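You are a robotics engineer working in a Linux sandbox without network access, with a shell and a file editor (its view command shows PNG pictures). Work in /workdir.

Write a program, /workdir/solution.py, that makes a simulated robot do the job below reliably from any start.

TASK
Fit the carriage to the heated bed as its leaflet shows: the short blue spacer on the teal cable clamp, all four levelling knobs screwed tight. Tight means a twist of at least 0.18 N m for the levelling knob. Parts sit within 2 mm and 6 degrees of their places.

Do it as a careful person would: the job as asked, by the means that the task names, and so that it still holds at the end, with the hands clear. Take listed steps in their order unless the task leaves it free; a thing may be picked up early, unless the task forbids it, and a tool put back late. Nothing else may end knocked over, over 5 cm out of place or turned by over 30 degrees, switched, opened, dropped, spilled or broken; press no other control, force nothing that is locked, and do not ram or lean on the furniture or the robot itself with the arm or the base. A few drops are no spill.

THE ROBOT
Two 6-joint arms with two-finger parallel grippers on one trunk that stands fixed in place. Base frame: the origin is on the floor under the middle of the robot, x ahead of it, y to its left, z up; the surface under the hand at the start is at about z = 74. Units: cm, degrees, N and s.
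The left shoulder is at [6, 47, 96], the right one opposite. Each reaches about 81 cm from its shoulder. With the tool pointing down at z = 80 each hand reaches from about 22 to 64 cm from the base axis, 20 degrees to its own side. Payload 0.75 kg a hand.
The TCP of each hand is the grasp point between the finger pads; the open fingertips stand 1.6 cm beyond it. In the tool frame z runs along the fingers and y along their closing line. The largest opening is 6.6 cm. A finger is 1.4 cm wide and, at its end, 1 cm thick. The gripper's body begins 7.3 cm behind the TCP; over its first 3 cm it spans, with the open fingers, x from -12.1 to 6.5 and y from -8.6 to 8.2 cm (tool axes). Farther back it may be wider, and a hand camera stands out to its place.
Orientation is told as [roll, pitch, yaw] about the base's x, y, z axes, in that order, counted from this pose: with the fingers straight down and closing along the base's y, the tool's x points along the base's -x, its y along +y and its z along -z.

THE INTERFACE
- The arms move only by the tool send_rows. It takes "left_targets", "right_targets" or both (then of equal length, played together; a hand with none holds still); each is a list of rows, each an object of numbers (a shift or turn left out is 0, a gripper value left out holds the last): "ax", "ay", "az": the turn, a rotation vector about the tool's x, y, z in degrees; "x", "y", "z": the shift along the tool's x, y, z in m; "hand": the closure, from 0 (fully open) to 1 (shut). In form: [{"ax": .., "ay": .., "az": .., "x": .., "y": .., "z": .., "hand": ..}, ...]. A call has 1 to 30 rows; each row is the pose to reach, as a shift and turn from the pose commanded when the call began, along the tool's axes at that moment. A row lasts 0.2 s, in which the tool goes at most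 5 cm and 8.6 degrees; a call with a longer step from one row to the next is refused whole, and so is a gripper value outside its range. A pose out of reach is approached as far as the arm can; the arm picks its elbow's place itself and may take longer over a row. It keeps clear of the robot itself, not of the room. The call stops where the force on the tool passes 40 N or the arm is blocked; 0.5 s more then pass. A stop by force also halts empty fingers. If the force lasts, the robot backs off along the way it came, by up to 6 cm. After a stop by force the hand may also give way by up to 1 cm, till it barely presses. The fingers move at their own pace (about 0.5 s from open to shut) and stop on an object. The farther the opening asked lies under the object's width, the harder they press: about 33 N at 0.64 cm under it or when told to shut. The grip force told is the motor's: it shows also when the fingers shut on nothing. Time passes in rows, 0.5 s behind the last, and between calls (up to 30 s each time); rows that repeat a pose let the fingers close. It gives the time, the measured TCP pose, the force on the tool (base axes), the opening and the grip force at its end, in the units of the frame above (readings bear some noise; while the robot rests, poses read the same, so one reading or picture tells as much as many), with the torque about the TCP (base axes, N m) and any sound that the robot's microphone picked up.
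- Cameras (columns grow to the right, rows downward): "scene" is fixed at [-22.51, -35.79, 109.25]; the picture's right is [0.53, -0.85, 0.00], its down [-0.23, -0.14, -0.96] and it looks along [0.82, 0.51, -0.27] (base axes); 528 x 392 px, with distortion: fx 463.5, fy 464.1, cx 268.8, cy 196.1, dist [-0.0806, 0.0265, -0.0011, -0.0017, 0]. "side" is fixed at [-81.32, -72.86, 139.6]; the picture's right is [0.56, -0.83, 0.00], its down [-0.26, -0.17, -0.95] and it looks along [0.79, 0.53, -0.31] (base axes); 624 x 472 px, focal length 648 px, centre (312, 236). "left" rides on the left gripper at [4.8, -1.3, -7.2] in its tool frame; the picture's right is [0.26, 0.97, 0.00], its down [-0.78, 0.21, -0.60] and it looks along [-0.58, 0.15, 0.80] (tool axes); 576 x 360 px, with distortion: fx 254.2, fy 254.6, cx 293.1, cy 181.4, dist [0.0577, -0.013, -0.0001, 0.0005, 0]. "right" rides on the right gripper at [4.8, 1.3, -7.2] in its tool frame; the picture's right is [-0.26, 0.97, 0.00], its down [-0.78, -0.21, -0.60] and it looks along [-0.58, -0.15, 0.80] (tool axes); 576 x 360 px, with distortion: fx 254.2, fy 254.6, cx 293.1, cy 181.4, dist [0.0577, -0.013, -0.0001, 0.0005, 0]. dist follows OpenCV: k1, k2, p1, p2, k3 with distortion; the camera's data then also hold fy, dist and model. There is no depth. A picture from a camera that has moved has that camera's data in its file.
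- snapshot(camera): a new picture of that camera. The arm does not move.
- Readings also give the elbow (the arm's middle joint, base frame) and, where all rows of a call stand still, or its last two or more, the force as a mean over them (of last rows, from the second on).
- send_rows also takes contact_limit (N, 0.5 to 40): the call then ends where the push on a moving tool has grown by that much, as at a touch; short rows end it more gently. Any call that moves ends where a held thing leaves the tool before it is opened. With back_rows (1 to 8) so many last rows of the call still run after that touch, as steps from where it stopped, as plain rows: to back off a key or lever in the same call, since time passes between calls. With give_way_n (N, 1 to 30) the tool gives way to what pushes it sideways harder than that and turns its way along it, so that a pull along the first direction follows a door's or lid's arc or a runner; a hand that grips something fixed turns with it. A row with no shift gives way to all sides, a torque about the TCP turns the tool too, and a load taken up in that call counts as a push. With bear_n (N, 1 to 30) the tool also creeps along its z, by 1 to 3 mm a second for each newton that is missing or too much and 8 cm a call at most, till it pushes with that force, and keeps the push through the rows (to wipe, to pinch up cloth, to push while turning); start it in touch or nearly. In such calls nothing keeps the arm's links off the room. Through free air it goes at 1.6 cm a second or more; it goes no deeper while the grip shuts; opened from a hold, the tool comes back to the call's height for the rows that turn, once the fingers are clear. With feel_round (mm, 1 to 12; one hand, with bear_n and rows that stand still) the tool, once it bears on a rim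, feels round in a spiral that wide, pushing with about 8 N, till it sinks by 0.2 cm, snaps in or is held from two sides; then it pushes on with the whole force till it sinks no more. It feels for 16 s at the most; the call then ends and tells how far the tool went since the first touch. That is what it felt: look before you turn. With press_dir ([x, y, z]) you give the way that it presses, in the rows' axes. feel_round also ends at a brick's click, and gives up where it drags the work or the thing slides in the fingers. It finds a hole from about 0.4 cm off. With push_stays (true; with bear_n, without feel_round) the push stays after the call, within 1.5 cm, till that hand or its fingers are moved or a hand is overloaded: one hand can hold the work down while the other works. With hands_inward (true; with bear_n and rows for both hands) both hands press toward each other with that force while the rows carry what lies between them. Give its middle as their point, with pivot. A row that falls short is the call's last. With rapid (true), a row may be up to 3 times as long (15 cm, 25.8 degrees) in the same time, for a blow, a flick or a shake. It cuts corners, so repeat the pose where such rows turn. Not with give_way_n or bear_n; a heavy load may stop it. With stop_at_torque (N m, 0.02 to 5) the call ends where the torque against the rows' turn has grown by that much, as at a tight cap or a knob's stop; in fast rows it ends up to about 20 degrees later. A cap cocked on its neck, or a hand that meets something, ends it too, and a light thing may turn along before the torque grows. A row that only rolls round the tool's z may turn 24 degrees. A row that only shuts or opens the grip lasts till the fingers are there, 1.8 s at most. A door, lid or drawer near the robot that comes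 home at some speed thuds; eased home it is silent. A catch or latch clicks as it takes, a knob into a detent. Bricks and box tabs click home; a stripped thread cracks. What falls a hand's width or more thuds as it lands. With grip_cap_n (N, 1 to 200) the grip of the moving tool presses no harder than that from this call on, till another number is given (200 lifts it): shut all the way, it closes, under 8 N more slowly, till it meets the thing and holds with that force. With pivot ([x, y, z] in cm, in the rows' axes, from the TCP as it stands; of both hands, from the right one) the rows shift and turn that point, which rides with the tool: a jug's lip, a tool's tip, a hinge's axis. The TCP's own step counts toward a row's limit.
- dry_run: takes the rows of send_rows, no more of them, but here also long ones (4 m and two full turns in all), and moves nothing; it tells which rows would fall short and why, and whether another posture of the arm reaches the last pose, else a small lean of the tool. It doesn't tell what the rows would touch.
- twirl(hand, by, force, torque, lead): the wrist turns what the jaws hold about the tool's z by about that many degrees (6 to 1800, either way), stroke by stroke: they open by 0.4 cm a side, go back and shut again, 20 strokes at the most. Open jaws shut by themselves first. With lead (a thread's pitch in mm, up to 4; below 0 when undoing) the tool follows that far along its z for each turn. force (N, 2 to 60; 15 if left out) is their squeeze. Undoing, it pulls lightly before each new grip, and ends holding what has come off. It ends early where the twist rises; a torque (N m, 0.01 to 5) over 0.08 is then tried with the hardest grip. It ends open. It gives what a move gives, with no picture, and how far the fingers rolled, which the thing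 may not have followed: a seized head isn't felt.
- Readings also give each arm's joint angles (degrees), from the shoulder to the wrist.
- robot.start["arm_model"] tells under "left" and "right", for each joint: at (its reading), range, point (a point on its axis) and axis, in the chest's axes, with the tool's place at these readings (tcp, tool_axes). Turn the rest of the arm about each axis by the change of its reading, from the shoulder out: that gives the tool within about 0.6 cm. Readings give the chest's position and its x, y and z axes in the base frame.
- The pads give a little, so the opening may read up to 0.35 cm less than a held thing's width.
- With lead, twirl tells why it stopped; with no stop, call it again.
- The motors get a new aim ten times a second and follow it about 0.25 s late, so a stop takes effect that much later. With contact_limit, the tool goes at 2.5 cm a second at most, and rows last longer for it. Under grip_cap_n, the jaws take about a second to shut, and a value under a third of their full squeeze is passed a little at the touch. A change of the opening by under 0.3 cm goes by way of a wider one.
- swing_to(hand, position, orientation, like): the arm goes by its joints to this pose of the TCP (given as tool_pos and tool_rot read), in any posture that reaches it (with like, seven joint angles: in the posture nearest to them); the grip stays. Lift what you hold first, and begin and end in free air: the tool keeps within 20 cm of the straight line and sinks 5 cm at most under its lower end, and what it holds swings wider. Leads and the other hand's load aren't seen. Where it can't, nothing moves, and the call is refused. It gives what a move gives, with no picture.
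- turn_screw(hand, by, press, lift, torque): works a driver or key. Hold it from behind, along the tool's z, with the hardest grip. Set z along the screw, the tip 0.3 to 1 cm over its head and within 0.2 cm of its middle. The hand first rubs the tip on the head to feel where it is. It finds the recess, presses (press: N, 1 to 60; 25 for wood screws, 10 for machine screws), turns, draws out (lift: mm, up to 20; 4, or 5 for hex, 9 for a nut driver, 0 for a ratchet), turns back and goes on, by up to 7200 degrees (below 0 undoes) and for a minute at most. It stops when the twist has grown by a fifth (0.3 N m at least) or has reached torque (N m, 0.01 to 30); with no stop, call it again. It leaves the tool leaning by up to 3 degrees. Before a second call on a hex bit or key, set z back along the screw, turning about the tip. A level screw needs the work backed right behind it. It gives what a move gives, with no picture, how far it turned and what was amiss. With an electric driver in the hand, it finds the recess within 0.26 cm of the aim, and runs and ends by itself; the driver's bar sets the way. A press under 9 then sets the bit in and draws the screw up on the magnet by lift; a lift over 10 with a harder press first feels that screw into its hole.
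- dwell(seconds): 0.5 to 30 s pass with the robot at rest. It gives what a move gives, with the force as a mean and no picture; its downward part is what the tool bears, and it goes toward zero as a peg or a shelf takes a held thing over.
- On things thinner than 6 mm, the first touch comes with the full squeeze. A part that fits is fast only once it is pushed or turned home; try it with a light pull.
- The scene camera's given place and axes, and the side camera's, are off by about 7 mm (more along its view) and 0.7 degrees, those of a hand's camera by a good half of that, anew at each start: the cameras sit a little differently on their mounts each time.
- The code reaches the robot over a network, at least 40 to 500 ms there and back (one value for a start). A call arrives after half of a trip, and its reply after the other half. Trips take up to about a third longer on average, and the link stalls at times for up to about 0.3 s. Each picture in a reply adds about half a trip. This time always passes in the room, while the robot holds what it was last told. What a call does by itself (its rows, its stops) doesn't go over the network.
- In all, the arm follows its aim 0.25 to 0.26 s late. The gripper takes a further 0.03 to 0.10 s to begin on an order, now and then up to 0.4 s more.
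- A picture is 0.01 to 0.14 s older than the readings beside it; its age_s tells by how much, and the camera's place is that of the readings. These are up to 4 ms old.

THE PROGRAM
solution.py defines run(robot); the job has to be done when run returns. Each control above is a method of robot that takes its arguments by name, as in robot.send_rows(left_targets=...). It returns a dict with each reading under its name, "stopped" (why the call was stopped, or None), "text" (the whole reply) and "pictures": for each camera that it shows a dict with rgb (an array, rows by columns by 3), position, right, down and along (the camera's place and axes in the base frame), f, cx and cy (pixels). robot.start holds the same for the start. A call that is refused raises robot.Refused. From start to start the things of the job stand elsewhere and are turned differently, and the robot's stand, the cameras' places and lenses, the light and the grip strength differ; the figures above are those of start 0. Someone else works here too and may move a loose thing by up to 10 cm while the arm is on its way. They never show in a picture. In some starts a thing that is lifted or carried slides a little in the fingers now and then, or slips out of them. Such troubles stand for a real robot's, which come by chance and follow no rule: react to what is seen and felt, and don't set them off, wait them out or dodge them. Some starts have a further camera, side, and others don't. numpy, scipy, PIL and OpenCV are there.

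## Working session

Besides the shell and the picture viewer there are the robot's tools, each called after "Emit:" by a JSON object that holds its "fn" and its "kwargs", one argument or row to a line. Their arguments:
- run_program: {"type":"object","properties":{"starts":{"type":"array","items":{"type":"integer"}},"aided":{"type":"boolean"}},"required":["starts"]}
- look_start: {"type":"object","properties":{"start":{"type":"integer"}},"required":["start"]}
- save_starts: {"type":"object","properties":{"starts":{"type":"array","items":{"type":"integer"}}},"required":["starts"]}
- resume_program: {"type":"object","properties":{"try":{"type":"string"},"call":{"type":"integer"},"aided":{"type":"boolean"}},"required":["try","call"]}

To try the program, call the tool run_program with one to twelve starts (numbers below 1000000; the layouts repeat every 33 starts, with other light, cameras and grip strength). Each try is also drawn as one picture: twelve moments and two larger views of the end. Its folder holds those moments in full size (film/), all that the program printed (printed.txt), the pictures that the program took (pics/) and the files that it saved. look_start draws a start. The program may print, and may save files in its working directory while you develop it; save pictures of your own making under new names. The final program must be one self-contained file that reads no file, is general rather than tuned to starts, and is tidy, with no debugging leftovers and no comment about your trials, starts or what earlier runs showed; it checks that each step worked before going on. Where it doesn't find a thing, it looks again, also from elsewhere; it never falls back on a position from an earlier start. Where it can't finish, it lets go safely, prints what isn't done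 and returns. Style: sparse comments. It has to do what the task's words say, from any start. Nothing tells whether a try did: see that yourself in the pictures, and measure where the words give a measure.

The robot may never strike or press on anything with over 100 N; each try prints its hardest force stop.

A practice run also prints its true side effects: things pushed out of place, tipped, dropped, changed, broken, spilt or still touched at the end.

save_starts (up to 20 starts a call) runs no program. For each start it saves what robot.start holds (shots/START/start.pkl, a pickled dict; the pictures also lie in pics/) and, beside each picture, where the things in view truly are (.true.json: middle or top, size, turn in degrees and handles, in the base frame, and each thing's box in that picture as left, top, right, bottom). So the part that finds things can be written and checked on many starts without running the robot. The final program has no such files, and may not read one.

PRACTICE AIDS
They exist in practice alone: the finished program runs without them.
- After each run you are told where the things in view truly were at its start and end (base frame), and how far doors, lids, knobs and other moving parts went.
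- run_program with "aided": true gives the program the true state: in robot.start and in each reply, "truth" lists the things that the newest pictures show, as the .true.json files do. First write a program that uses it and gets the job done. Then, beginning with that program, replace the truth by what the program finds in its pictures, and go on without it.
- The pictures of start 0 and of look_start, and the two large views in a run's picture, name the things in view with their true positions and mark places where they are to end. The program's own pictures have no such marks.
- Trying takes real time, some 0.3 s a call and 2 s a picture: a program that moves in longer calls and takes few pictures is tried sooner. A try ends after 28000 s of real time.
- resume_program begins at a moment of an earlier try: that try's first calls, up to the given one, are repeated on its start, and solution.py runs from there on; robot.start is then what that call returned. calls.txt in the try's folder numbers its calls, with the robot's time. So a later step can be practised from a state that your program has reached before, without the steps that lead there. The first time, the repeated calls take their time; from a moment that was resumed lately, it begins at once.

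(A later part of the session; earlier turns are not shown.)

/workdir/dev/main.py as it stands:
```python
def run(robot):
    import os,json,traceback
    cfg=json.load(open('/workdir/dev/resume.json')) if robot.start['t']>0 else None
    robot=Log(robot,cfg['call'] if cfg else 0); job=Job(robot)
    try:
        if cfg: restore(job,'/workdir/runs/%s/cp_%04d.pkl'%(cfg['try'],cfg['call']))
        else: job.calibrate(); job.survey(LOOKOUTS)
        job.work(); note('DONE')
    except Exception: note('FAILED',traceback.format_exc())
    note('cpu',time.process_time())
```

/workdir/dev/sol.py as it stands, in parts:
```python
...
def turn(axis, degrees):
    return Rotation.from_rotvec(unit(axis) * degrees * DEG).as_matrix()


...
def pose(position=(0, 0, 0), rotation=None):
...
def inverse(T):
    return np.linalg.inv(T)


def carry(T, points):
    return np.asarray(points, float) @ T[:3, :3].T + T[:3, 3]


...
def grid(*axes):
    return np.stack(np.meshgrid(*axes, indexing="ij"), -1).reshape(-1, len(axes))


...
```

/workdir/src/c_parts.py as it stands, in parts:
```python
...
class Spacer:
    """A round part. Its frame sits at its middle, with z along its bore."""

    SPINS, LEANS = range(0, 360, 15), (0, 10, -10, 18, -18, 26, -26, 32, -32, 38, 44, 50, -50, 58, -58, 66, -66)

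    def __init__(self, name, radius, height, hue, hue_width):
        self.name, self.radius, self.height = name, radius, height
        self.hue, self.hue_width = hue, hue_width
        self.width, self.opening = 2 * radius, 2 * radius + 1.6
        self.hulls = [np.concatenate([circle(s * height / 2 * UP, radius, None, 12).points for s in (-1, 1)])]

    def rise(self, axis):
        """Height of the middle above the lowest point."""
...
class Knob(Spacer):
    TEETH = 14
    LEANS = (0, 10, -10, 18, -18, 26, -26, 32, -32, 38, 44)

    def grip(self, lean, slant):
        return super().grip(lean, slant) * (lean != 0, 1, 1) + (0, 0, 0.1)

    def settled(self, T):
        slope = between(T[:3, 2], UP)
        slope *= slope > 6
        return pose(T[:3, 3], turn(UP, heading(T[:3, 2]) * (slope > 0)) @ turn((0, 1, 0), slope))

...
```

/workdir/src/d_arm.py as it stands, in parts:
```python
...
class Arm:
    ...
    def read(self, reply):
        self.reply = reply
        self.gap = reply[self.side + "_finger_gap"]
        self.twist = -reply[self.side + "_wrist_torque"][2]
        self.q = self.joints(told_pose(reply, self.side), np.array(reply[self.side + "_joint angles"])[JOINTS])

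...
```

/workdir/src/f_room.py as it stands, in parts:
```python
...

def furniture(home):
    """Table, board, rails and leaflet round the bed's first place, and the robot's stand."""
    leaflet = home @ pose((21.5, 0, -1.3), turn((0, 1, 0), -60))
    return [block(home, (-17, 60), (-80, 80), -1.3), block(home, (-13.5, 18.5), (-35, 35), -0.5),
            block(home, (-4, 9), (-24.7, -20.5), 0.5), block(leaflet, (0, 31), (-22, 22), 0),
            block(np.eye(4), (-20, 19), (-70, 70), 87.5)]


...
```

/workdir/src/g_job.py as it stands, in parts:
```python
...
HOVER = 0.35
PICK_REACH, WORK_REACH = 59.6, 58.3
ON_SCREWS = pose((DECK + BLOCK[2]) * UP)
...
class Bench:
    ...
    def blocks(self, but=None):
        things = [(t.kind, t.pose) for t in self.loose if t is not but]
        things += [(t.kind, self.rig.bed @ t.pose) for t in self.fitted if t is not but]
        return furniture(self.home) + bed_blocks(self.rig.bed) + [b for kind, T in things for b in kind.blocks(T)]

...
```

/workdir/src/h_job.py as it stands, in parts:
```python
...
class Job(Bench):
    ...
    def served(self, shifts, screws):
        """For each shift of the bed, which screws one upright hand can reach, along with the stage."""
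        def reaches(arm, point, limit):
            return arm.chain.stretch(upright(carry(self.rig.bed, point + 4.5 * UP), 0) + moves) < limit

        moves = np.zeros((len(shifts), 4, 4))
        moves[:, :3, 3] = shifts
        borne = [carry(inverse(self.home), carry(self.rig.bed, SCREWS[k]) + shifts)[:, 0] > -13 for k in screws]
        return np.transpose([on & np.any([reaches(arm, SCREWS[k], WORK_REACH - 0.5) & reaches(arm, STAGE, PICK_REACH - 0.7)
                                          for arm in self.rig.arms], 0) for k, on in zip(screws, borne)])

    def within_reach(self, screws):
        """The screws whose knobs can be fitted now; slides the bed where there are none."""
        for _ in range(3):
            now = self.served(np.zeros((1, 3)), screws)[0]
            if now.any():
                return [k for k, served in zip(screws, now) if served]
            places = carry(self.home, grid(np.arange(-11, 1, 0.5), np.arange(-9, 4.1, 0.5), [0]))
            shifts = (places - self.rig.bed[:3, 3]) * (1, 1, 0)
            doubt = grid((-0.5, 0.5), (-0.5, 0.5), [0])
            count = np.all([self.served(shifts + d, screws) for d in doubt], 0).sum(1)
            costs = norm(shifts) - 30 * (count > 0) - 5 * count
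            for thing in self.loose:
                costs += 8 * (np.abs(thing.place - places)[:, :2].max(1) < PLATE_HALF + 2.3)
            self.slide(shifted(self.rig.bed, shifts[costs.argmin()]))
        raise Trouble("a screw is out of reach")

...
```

```bash
cd /workdir; python3 - <<'E'
def sub(p,*pairs):
    p='/workdir/src/'+p; s=open(p).read()
    for a,b in zip(pairs[::2],pairs[1::2]):
        assert s.count(a)==1,(a,s.count(a)); s=s.replace(a,b)
    open(p,'w').write(s)
import inspect
open('/workdir/dev/ed.py','w').write('''def sub(p,*pairs):
    p='/workdir/src/'+p; s=open(p).read()
    for a,b in zip(pairs[::2],pairs[1::2]):
        assert s.count(a)==1,(a,s.count(a)); s=s.replace(a,b)
    open(p,'w').write(s)
''')
sub('c_parts.py','''    LEANS = (0, 10, -10, 18, -18, 26, -26, 32, -32, 38, 44)
''','',
'''    SPINS, LEANS = range(0, 360, 15), (0, 10, -10, 18, -18, 26, -26, 32, -32, 38, 44, 50, -50, 58, -58, 66, -66)
''','''    SPINS = range(0, 360, 15)
    LEANS = (0, 10, -10, 18, -18, 26, -26, 32, -32, 38, -40, 44, 50, -50, 58, -58, 66, 122, -122, 130, -130)
''')
sub('f_room.py','''def furniture(home):
    """Table, board, rails and leaflet round the bed's first place, and the robot's stand."""
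    leaflet = home @ pose((21.5, 0, -1.3), turn((0, 1, 0), -60))''','''def furniture(home, depth):
    """The robot's stand, and what surrounds the bed's first place; the leaflet stands behind `depth`."""
    leaflet = home @ pose((max(21.5, depth + 3.5), 0, -1.3), turn((0, 1, 0), -60))''')
sub('g_job.py','''        return furniture(self.home) + bed_blocks''','''        depth = carry(inverse(self.home), but.place)[0] if but in self.loose else 0
        return furniture(self.home, depth) + bed_blocks''','59.6, 58.3','59.6, 58.8')
sub('h_job.py','WORK_REACH - 0.5','WORK_REACH - 0.4','grid((-0.5, 0.5), (-0.5, 0.5), [0])','grid((-0.9, 0.9), (-0.9, 0.9), [0])','- 5 * count','- 3 * count','np.arange(-11, 1, 0.5)','np.arange(-11.5, 1, 0.5)')
E
python3 dev/build.py dev/main.py
(OMP_NUM_THREADS=1 python3 tmp/plan.py 0 1 2 8 10 > tmp/p1.txt 2>&1 &  OMP_NUM_THREADS=1 python3 tmp/plan.py 11 20 21 27 3 > tmp/p2.txt 2>&1; wait); cat tmp/p1.txt tmp/p2.txt | sed 's/\. / /g; s/\.\]/]/g; s/  */ /g'
```

```text
1785 lines
0 [46.5 5.5] T[ 6 13] l-0(4)>3 | T[12 2] l26(7)>2 | T[18 13] l32(9)>1 | S[ 8 24] l10(2)>0 | C[ -6 -21] r-34(11)>0 | L[-10 30] l-0(3)>3 | L[ 2 33] l-0(5)>0 | SLIDE[-2 2] | L[10 30] l-0(3)>2 | SLIDE[-8 -3.5] | L[24 27] l26(18)>None r-0(5)>1 13s
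1 [41.5 0.5] T[12 -3] r26(5)>1 | T[16 -6] r26(7)>3 | T[-15 26] l130(36)>NOPLACE r-0(4)>2 | S[ 9 23] l10(4)>0 | C[ 1 -31] r-10(5)>0 | L[-1 17] l-0(4)>3 | L[ 1 30] l-0(3)>0 | L[-14 17] l-10(16)>None r-0(4)>2 | L[17 5] l26(21)>None r-0(7)>1 12s
2 [51.5 0.5] T[-15 12] l-0(4)>3 | T[ 7 28] l-32(10)>2 | T[17 27] l26(18)>None r26(10)>1 | S[13 -9] r38(23)>None l26(9)>0 | C[ 2 -26] r35(17)>0 | SLIDE[-5.5 -9 ] | L[-4 13] l-26(20)>None r-0(3)>1 | L[-13 20] l-26(20)>None r-0(3)>2 | L[-5 32] l-26(20)>None r-0(5)>3 | SLIDE[-11.5 -1 ] | L[13 32] l10(18)>None l-0(3)>0 17s
8 [41.5 0.5] T[-15 19] l-0(4)>3 | T[12 14] l18(4)>2 | T[15 31] l32(10)>1 | S[ 5 20] l10(2)>0 | C[ -3 -27] r-10(5)>0 | L[ 0 13] l-0(4)>3 | L[-7 20] l-0(3)>0 | L[ 9 30] l-0(14)>None r-0(4)>2 | L[29 23] l32(23)>None r-0(7)>1 12s
10 [41.5 10.5] T[-0 17] l-0(3)>2 | T[-8 30] l-0(2)>3 | T[-15 32] l-122(37)>NOPLACE l18(2)>1 | S[-15 19] l-0(1)>0 | C[ 9 -24] r-34(12)>0 | L[ 5 15] l-0(3)>0 | L[14 7] l-0(2)>2 | L[ 0 31] l-0(1)>3 | SLIDE[-2.5 2.5] | L[ 7 29] l-0(3)>1 7s
11 [46.5 0.5] T[-15 -3] r-0(2)>2 | T[-7 32] l-0(4)>3 | T[ 16 -10] r32(11)>1 | S[-0 19] l18(6)>0 | C[ 11 -26] r20(9)>0 | L[ 7 14] l-0(4)>3 | SLIDE[-6 -0.5] | L[-5 26] l-0(3)>0 | L[ 8 30] l-0(14)>None r-0(4)>2 | L[14 24] l10(17)>None r-0(5)>1 13s
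20 [41.5 0.5] T[ 9 19] l-0(4)>3 | T[ 4 26] l18(4)>2 | T[20 14] l32(10)>1 | S[10 28] l10(2)>0 | C[ -3 -23] r-10(5)>0 | L[-11 29] l-0(4)>3 | L[14 1] l32(20)>None l-0(3)>0 | L[19 24] l44(24)>None r-0(4)>2 | L[19 8] l58(37)>None r-0(7)>1 13s
21 [41.5 0.5] T[12 18] l-0(4)>3 | T[15 -6] r26(8)>1 | T[-16 8] l-122(37)>NOPLACE r-0(4)>2 | S[-8 13] l10(4)>0 | C[ 9 -20] r-10(5)>0 | L[ 6 13] l-0(4)>3 | L[-11 22] l-0(3)>0 | L[ 3 23] l-0(14)>None r-0(4)>2 | L[13 29] l-0(16)>None r-0(7)>1 14s
27 [41.5 0.5] T[14 27] l-0(4)>3 | T[20 24] l18(4)>2 | T[20 10] l32(11)>1 | S[-15 22] l130(32)>NOPLACE l10(2)>0 | C[ 4 -25] r-10(5)>0 | L[-6 25] l-0(4)>3 | L[ 6 29] l-0(3)>0 | L[-14 32] l-26(16)>None r-0(4)>2 | L[16 -6] r26(19)>None r-0(5)>1 11s
3 [41.5 5.5] T[ 2 20] l-0(4)>3 | T[15 1] l26(5)>1 | T[15 -7] r-32(13)>2 | S[10 26] l-0(3)>0 | C[ -6 -24] r-28(7)>0 | L[-8 17] l-0(3)>0 | L[13 17] l-0(1)>3 | L[18 23] l-0(4)>2 | SLIDE[-3.5 -3 ] | L[-14 17] l-10(16)>None r-0(5)>1 10s
```

Emit:
{"fn": "run_program", "kwargs": {
  "starts": [1,7,0,25],
  "aided": true
}}

```text
start 1: the program ran to its end; ended at 124 s after 50 calls; force stops 0; side effects: hb spacer0 is still touched; picture: runs/017_start1/film.png
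truly, at the start (base frame, cm): tall spacer middle [26.1, 26.7, 74.8], turned -89.0 degrees; tall spacer middle [53.7, -2.4, 75.7], turned -128.0 degrees; tall spacer middle [57.1, -5.4, 75.7], turned -86.0 degrees; short spacer middle [50.6, 23.9, 75.4], turned -66.0 degrees; bed carriage middle [42.6, -30.8, 76.3], turned 157.0 degrees; levelling knob middle [40.7, 17.6, 75.5], turned -63.0 degrees; levelling knob middle [42.8, 30.6, 75.5], turned 179.0 degrees; levelling knob middle [27.0, 17.7, 74.9], turned -167.0 degrees; levelling knob middle [58.4, 5.6, 75.5], turned 16.0 degrees; heated bed middle [41.9, 0.5, 76.5], turned -90.0 degrees; heated bed kit board middle [44.0, 0.5, 74.9], turned -90.0 degrees
truly, at the end (base frame, cm): tall spacer middle [26.2, 26.3, 81.2], turned -92.0 degrees; tall spacer middle [53.7, -2.4, 75.7], turned -128.0 degrees; tall spacer middle [57.1, -5.4, 75.7], turned -86.0 degrees; short spacer middle [50.6, 23.9, 75.4], turned -66.0 degrees; bed carriage middle [42.6, -30.8, 76.3], turned 157.0 degrees; levelling knob middle [40.7, 17.6, 75.5], turned -63.0 degrees; levelling knob middle [42.8, 30.6, 75.5], turned 179.0 degrees; levelling knob middle [27.0, 17.7, 74.9], turned -167.0 degrees; levelling knob middle [58.4, 5.6, 75.5], turned 16.0 degrees; heated bed middle [41.9, 0.5, 76.5], turned -90.0 degrees; heated bed kit board middle [44.0, 0.5, 74.9], turned -90.0 degrees
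47  0.2 ] 25.77
  36   85   loose levelling knob [-0.7  17.33  0.2 ] 28.67
  36   85   loose levelling knob [17.32  4.91  0.2 ] 24.53
  36   85   loose levelling knob [-14.63  17.29   0.2 ] 24.83
  36   85   loose tall spacer [12.36 -2.83  0.2 ] 23.33
  36   85   loose tall spacer [15.8  -5.94  0.2 ] 23.52
  36   85   loose tall spacer [-15.62  26.39   0.2 ] 26.49
  36   85   loose carriage [  1.28 -31.34   1.27] 99
  36   85   loose levelling knob [ 1.41 30.09  0.2 ] 26.89
  36   85 CHECKPOINT tall spacer
  41  100 inspect tall spacer <[26.04 26.63 74.76] z[1.   0.02 0.04] y1> [0.5  0.96 0.95 0.31 0.35 0.3  0.95] TRUE [26.1, 26.7, 74.8] y-89 t90
  41  100 plan tall spacer 33.43 left <[0.39 0.   1.57] z[ 0.77 -0.   -0.64] y-0>
  45  113 hover tall spacer [ 0.03 -0.12  0.18] 59 0.84 lean -50.00 left
  46  118 at [0.03 0.08 0.01] F[2.4, -1.5, 2.9] T[0.04, 0.21, -0.08] gap3.12 
  49  121 picked <[0.35 0.   1.57] z[ 0.77  0.   -0.64] y0> <[ 0.44 -0.    1.45] z[ 0.76  0.   -0.65] y180> 26 0.79 F[6.8, -5.0, -5.5] T[-0.13, -0.22, 0.1] gap1.44 
  49  121 destination inf None None
  49  121 TROUBLE the tall spacer can't be brought to the bed
  50  124 FAILED Traceback (most recent call last):
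  File "solution.py", line 1713, in work
    step(kind)
    ~~~~^^^^^^
  File "solution.py", line 1577, in fit_spacer
    arm, place, screw = self.fetch(kind, screws)
                        ~~~~~~~~~~^^^^^^^^^^^^^^
  File "solution.py", line 1491, in fetch
    raise Trouble(f"the {kind.name} can't be brought to the bed")
<run_path>.Trouble: the tall spacer can't be brought to the bed

During handling of the above exception, another exception occurred:

Traceback (most recent call last):
  File "solution.py", line 1782, in run
    job.work(); note('DONE')
    ~~~~~~~~^^
  File "solution.py", line 1719, in work
    self.recover()
    ~~~~~~~~~~~~^^
  File "solution.py", line 1697, in recover
    self.set_down(arm, place)
    ~~~~~~~~~~~~~^^^^^^^^^^^^
  File "solution.py", line 1535, in set_down
    self.bring(arm, place)
    ~~~~~~~~~~^^^^^^^^^^^^
  File "solution.py", line 1512, in bring
    self.travel(arm, shifted(self.tool_for(place), 2.0 * UP))
                             ~~~~~~~~~~~~~^^^^^^^
  File "solution.py", line 1502, in tool_for
    return self.rig.bed @ place @ inverse(held)
           ~~~~~~~~~~~~~^~~~~~~
ValueError: matmul: Input operand 1 does not have enough dimensions (has 0, gufunc core with signature (n?,k),(k,m?)->(n?,m?) requires 1)

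  50  124 cpu 14.29

start 7: the program ran to its end; ended at 602 s after 320 calls; force stops 0; side effects: hb carriage is still touched; picture: runs/017_start7/film.png
truly, at the start (base frame, cm): tall spacer middle [48.2, 29.0, 75.7], turned -141.0 degrees; tall spacer middle [39.5, 34.3, 75.7], turned -125.0 degrees; tall spacer middle [58.1, 8.5, 75.7], turned -60.0 degrees; short spacer middle [54.2, 10.0, 75.4], turned 114.0 degrees; bed carriage middle [39.2, -21.1, 76.9], turned -101.0 degrees; levelling knob middle [31.7, 31.2, 75.5], turned 163.0 degrees; levelling knob middle [37.8, 23.9, 75.5], turned -111.0 degrees; levelling knob middle [59.8, 17.6, 75.5], turned 100.0 degrees; levelling knob middle [55.1, 28.3, 75.5], turned -177.0 degrees; heated bed middle [41.9, 0.5, 76.5], turned -90.0 degrees; heated bed kit board middle [44.0, 0.5, 74.9], turned -90.0 degrees; heated bed leaflet middle [73.7, -0.2, 87.3], turned -89.0 degrees
truly, at the end (base frame, cm): tall spacer middle [35.5, 8.3, 76.2], turned 59.0 degrees; tall spacer middle [47.4, -6.2, 76.2], turned -168.0 degrees; tall spacer middle [35.5, -6.1, 76.2], turned -102.0 degrees; short spacer middle [47.5, 8.2, 76.5], turned 152.0 degrees; bed carriage middle [42.2, 1.1, 79.3], turned 89.0 degrees; levelling knob middle [31.7, 31.2, 75.5], turned 163.0 degrees; levelling knob middle [37.8, 23.9, 75.5], turned -111.0 degrees; levelling knob middle [59.8, 17.6, 75.5], turned 100.0 degrees; levelling knob middle [55.1, 28.3, 75.5], turned -177.0 degrees; heated bed middle [41.9, 1.0, 76.5], turned -90.0 degrees; heated bed kit board middle [44.0, 0.5, 74.9], turned -90.0 degrees; heated bed leaflet middle [73.7, -0.2, 87.3], turned -89.0 degrees
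6 0.04 1.41] -21.90 112 1.00 bed 90 0.91 F [ -8.5 -11.3  11.8] TRUE [42.0, 1.2, 79.2] y90 t0 TRUE [41.9, 0.9, 76.5] y-90 t0
 312  588    offset [ 0.64 -0.02  1.12] 0.79 [1.08 1.12 1.15 1.11] held [0.04 0.03 1.37] -22.39 112 0.99 bed 105 0.95 F [ 3.  -5.5 16.8] TRUE [42.5, 0.9, 79.2] y91 t0 TRUE [41.9, 0.9, 76.5] y-90 t0
 314  591    offset [0.1  0.34 1.12] 0.39 [1.09 1.14 1.15 1.1 ] held [0.03 0.03 1.34] -23.10 112 0.99 bed 94 0.93 F [ 0.6 -4.9 18.2] TRUE [42.0, 1.3, 79.2] y90 t0 TRUE [41.9, 1.0, 76.5] y-90 t0
 316  595    offset [0.41 0.14 1.11] 0.49 [1.07 1.12 1.15 1.1 ] held [0.01 0.03 1.28] -23.93 114 0.98 bed 96 0.91 F [ 1.1 -7.9 16.5] TRUE [42.3, 1.1, 79.2] y90 t0 TRUE [41.9, 1.0, 76.5] y-90 t0
 318  598    offset [0.52 0.02 1.11] 0.66 [1.07 1.12 1.14 1.09] held [-0.02  0.03  1.07] -24.67 114 0.99 bed 110 0.96 F [ 3.2 -4.8 17.4] TRUE [42.4, 1.0, 79.2] y91 t0 TRUE [41.9, 1.0, 76.5] y-90 t0
 320  601    offset [0.34 0.08 1.18] 0.53 [1.22 1.27 1.14 1.09] held [-0.04  0.04  0.94] -25.25 114 1.00 bed 100 0.88 F [ -2.2 -13.   18.2] TRUE [42.2, 1.1, 79.3] y89 t1 TRUE [41.9, 1.0, 76.5] y-90 t0
 320  601 FAILED Traceback (most recent call last):
  File "solution.py", line 1713, in work
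    step(kind)
    ~~~~^^^^^^
  File "solution.py", line 1584, in fit_carriage
    self.lower(arm, shifted(seat, (SCREW_TOP - SPACER_TOP) * UP), 1.0, 0.5, 0.1)
    ~~~~~~~~~~^^^^^^^^^^^^^^^^^^^^^^^^^^^^^^^^^^^^^^^^^^^^^^^^^^^^^^^^^^^^^^^^^^
  File "solution.py", line 1546, in lower
    arm.sink(self.align(arm, place, tolerance) + push)
             ~~~~~~~~~~^^^^^^^^^^^^^^^^^^^^^^^
  File "solution.py", line 1523, in align
    raise Trouble(f"the {self.held.kind.name} couldn't be brought over its place")
<run_path>.Trouble: the carriage couldn't be brought over its place

During handling of the above exception, another exception occurred:

Traceback (most recent call last):
  File "solution.py", line 1782, in run
    job.work(); note('DONE')
    ~~~~~~~~^^
  File "solution.py", line 1719, in work
    self.recover()
    ~~~~~~~~~~~~^^
  File "solution.py", line 1697, in recover
    self.set_down(arm, place)
    ~~~~~~~~~~~~~^^^^^^^^^^^^
  File "solution.py", line 1536, in set_down
    arm.sink(self.align(arm, place, 0.3) + 0.1)
             ~~~~~~~~~~^^^^^^^^^^^^^^^^^
  File "solution.py", line 1523, in align
    raise Trouble(f"the {self.held.kind.name} couldn't be brought over its place")
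<run_path>.Trouble: the carriage couldn't be brought over its place

 320  601 cpu 38.16

start 0: the program ran to its end; ended at 342 s after 149 calls; force stops 0; side effects: hb spacer0 is still touched; picture: runs/017_start0/film.png
truly, at the start (base frame, cm): tall spacer middle [64.5, 18.8, 75.7], turned 18.0 degrees; tall spacer middle [59.0, 7.3, 75.7], turned 90.0 degrees; tall spacer middle [52.0, 18.9, 75.7], turned 91.0 degrees; short spacer middle [55.0, 29.6, 75.4], turned -34.0 degrees; bed carriage middle [40.6, -15.4, 76.7], turned 117.0 degrees; levelling knob middle [48.8, 38.3, 75.5], turned 53.0 degrees; levelling knob middle [57.0, 35.1, 75.5], turned -138.0 degrees; levelling knob middle [70.0, 32.5, 74.8], turned -86.0 degrees; levelling knob middle [36.2, 35.1, 75.5], turned -125.0 degrees; heated bed middle [46.9, 5.5, 76.5], turned -90.0 degrees; heated bed kit board middle [49.0, 5.5, 74.9], turned -90.0 degrees
truly, at the end (base frame, cm): tall spacer middle [52.4, -1.6, 80.8], turned -91.0 degrees; tall spacer middle [40.4, -1.7, 76.2], turned 11.0 degrees; tall spacer middle [40.5, 12.7, 76.2], turned -68.0 degrees; short spacer middle [55.0, 29.6, 75.4], turned -34.0 degrees; bed carriage middle [40.6, -15.4, 76.7], turned 117.0 degrees; levelling knob middle [48.8, 38.3, 75.5], turned 53.0 degrees; levelling knob middle [57.0, 35.1, 75.5], turned -138.0 degrees; levelling knob middle [70.0, 32.5, 74.8], turned -86.0 degrees; levelling knob middle [36.2, 35.1, 75.5], turned -125.0 degrees; heated bed kit board middle [49.0, 5.5, 74.9], turned -90.0 degrees; heated bed middle [46.9, 5.6, 76.5], turned -90.0 degrees; heated bed leaflet middle [82.8, 3.5, 87.3], turned -102.0 degrees
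2 TROUBLE the bed isn't to be seen
 106  241 CHECKPOINT tall spacer
 110  252 inspect tall spacer <[64.67 18.52 75.69] z[-0.03 -0.01  1.  ] y0> [1.   0.56 0.55 0.33 0.32 0.47 0.47] TRUE [64.5, 18.8, 75.7] y18 t0
 110  252 plan tall spacer 8.53 left <[ 0.39 -0.    1.26] z[-0.53  0.   -0.85] y130>
 113  259 hover tall spacer [-0.02 -0.01  0.  ] 63 0.90 lean 32.00 left
 114  264 at [ 0.15 -0.08  0.16] F[-1.3, 1.8, 2.9] T[0.09, 0.24, -0.07] gap3.17 
 117  268 picked <[0.24 0.   1.1 ] z[-0.53 -0.01 -0.85] y131> <[0.25 0.03 1.01] z[-0.47  0.   -0.88] y180> 29 0.85 F[1.2, -0.6, -5.4] T[-0.03, -0.23, 0.05] gap1.50 
 117  268 destination 7.51 <[ 6.   -7.2   3.75] z[0. 0. 1.] y-50> 1
 119  272 sight first 57 0.92
 119  272 TROUBLE the bed isn't to be seen
 124  284    offset [-0.01  0.3   0.4 ] 0.30  held [0.24 0.04 1.08] 30.56 32 0.94 bed 122 0.84 F [0.2 0.1 3.5] TRUE [41.6, 5.9, 76.6] y-71 t2 TRUE [46.9, 5.6, 76.5] y-90 t0
 126  288    offset [-0.17  0.16  0.28] 0.23  held [0.25 0.04 1.07] 30.62 30 0.88 bed 125 0.84 F [-6.1  5.6  2. ] TRUE [41.4, 5.7, 76.4] y-71 t1 TRUE [46.9, 5.6, 76.5] y-90 t0
 135  306 CHECKPOINT tall spacer
 140  318 inspect tall spacer <[41.43  5.44 76.24] z[-0.01 -0.01  1.  ] y-0> [0.91 0.39 0.44 0.36 0.41 0.37 0.49] TRUE [41.4, 5.8, 76.2] y-71 t0
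 140  318 plan tall spacer 8.47 left <[ 0.39 -0.    1.26] z[-0.53  0.   -0.85] y146>
 143  328 hover tall spacer [-0.06  0.01 -0.03] 66 0.94 lean 32.00 left
 144  334 at [-0.16  0.04 -0.06] F[0.4, -2.3, 3.7] T[0.25, 0.02, 0.17] gap3.16 
 147  337 picked <[0.56 0.   1.32] z[-0.53 -0.   -0.85] y146> <[0.51 0.04 1.4 ] z[-0.51  0.   -0.86] y180> 38 0.97 F[0.0, 0.9, -4.2] T[-0.22, -0.08, -0.14] gap1.46 
 147  337 destination 5.81 <[ 6.   -7.2   3.75] z[0. 0. 1.] y-50> 1
 149  341 sight first 41 0.89
 149  341 TROUBLE the bed isn't to be seen
 149  341 FAILED Traceback (most recent call last):
  File "solution.py", line 1782, in run
    job.work(); note('DONE')
    ~~~~~~~~^^
  File "solution.py", line 1713, in work
    step(kind)
    ~~~~^^^^^^
  File "solution.py", line 1578, in fit_spacer
    self.lower(arm, place, 0.85, 0.4, 0.08)
    ~~~~~~~~~~^^^^^^^^^^^^^^^^^^^^^^^^^^^^^
  File "solution.py", line 1544, in lower
    self.bring(arm, place)
    ~~~~~~~~~~^^^^^^^^^^^^
  File "solution.py", line 1513, in bring
    self.sight(arm)
    ~~~~~~~~~~^^^^^
  File "solution.py", line 1214, in sight
    raise Trouble("the bed isn't to be seen")
<run_path>.Trouble: the bed isn't to be seen

 149  341 cpu 31.56

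start 25: the program ran to its end; ended at 344 s after 152 calls; force stops 0; side effects: hb spacer0 is still touched; picture: runs/017_start25/film.png
truly, at the start (base frame, cm): tall spacer middle [38.2, 14.5, 75.7], turned -139.0 degrees; tall spacer middle [57.3, 12.6, 75.7], turned -72.0 degrees; tall spacer middle [44.7, 26.8, 75.7], turned -25.0 degrees; short spacer middle [43.7, 33.7, 75.4], turned 70.0 degrees; bed carriage middle [38.5, -22.2, 76.9], turned -113.0 degrees; levelling knob middle [27.3, 17.8, 75.2], turned 129.0 degrees; levelling knob middle [35.3, 23.6, 75.5], turned 59.0 degrees; levelling knob middle [53.6, 32.8, 75.5], turned -57.0 degrees; levelling knob middle [56.5, 1.5, 75.5], turned -26.0 degrees; heated bed middle [41.9, 0.5, 76.5], turned -90.0 degrees; heated bed kit board middle [44.0, 0.5, 74.9], turned -90.0 degrees
truly, at the end (base frame, cm): tall spacer middle [35.5, 7.7, 79.3], turned 112.0 degrees; tall spacer middle [57.3, 12.6, 75.7], turned -72.0 degrees; tall spacer middle [44.7, 26.8, 75.7], turned -25.0 degrees; short spacer middle [43.7, 33.7, 75.4], turned 70.0 degrees; bed carriage middle [38.5, -22.2, 76.9], turned -112.0 degrees; levelling knob middle [35.3, 23.6, 75.5], turned 59.0 degrees; levelling knob middle [53.6, 32.8, 75.5], turned -57.0 degrees; levelling knob middle [56.5, 1.5, 75.5], turned -26.0 degrees; heated bed middle [41.9, 0.5, 76.5], turned -90.0 degrees; heated bed kit board middle [44.0, 0.5, 74.9], turned -90.0 degrees; heated bed leaflet middle [75.2, 12.4, 87.3], turned -95.0 degrees
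04 22 0.85 bed 99 0.93 F [ 0.8 -2.2  2.6] TRUE [36.5, 0.3, 76.4] y-49 t2 TRUE [41.9, 0.5, 76.5] y-90 t0
 102  228 CHECKPOINT tall spacer
 107  240 inspect tall spacer <[36.76  0.68 76.28] z[0.01 0.   1.  ] y0> [0.94 0.49 0.46 0.42 0.47 0.35 0.52] TRUE [36.7, 0.3, 76.2] y-49 t0
 107  240 plan tall spacer 1.79 left <[0.39 0.   1.  ] z[ 0.  0. -1.] y-120>
 111  253 hover tall spacer [-0.08 -0.11  0.15] 64 0.91 lean -0.00 left
 112  258 at [-0.07  0.12  0.26] F[-2.6, 3.3, 3.6] T[0.09, 0.17, 0.01] gap3.16 
 113  262 at [-0.03 -0.08 -0.03] F[1.5, -3.3, 2.3] T[0.29, 0.11, -0.03] gap3.16 
 116  266 picked <[0.43 0.   1.03] z[-0.   -0.01 -1.  ] y-120> <[ 0.39 -0.03  1.04] z[ 0.03  0.   -1.  ] y180> 25 0.78 F[-0.7, 0.5, -4.7] T[-0.26, -0.1, 0.04] gap1.48 
 116  266 destination 1.82 <[-6.    7.2   3.75] z[0. 0. 1.] y70> 3
 120  272 sight first 57 0.89
 120  272 TROUBLE the bed isn't to be seen
 126  288    offset [ 0.12 -0.04  0.3 ] 0.13  held [ 0.44 -0.06  0.94] -2.84 28 0.88 bed 104 0.95 F [-0.9  1.2  3.1] TRUE [36.7, 0.5, 76.3] y72 t3 TRUE [41.9, 0.5, 76.5] y-90 t0
 135  305 CHECKPOINT tall spacer
 140  317 inspect tall spacer <[36.82  0.85 76.26] z[0.01 0.01 1.  ] y0> [0.95 0.47 0.49 0.49 0.47 0.4  0.48] TRUE [36.7, 0.4, 76.2] y72 t0
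 140  317 plan tall spacer 1.79 left <[0.39 0.   1.  ] z[ 0.  0. -1.] y-150>
 144  329 hover tall spacer [-0.05 -0.06  0.03] 63 0.90 lean -0.00 left
 145  334 at [0.14 0.09 0.06] F[-2.4, 3.6, 2.5] T[0.12, 0.19, -0.01] gap3.18 
 148  337 picked <[0.25 0.   0.95] z[ 0.  0. -1.] y-150> <[ 0.23 -0.05  0.97] z[ 0.01  0.   -1.  ] y180> 24 0.83 F[0.5, -0.1, -4.8] T[-0.27, -0.11, -0.03] gap1.48 
 148  337 destination 1.81 <[-6.    7.2   3.75] z[0. 0. 1.] y70> 3
 152  344 sight first 55 0.83
 152  344 TROUBLE the bed isn't to be seen
 152  344 FAILED Traceback (most recent call last):
  File "solution.py", line 1782, in run
    job.work(); note('DONE')
    ~~~~~~~~^^
  File "solution.py", line 1713, in work
    step(kind)
    ~~~~^^^^^^
  File "solution.py", line 1578, in fit_spacer
    self.lower(arm, place, 0.85, 0.4, 0.08)
    ~~~~~~~~~~^^^^^^^^^^^^^^^^^^^^^^^^^^^^^
  File "solution.py", line 1546, in lower
    arm.sink(self.align(arm, place, tolerance) + push)
             ~~~~~~~~~~^^^^^^^^^^^^^^^^^^^^^^^
  File "solution.py", line 1519, in align
    self.sight(arm)
    ~~~~~~~~~~^^^^^
  File "solution.py", line 1214, in sight
    raise Trouble("the bed isn't to be seen")
<run_path>.Trouble: the bed isn't to be seen

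 152  344 cpu 31.67
```

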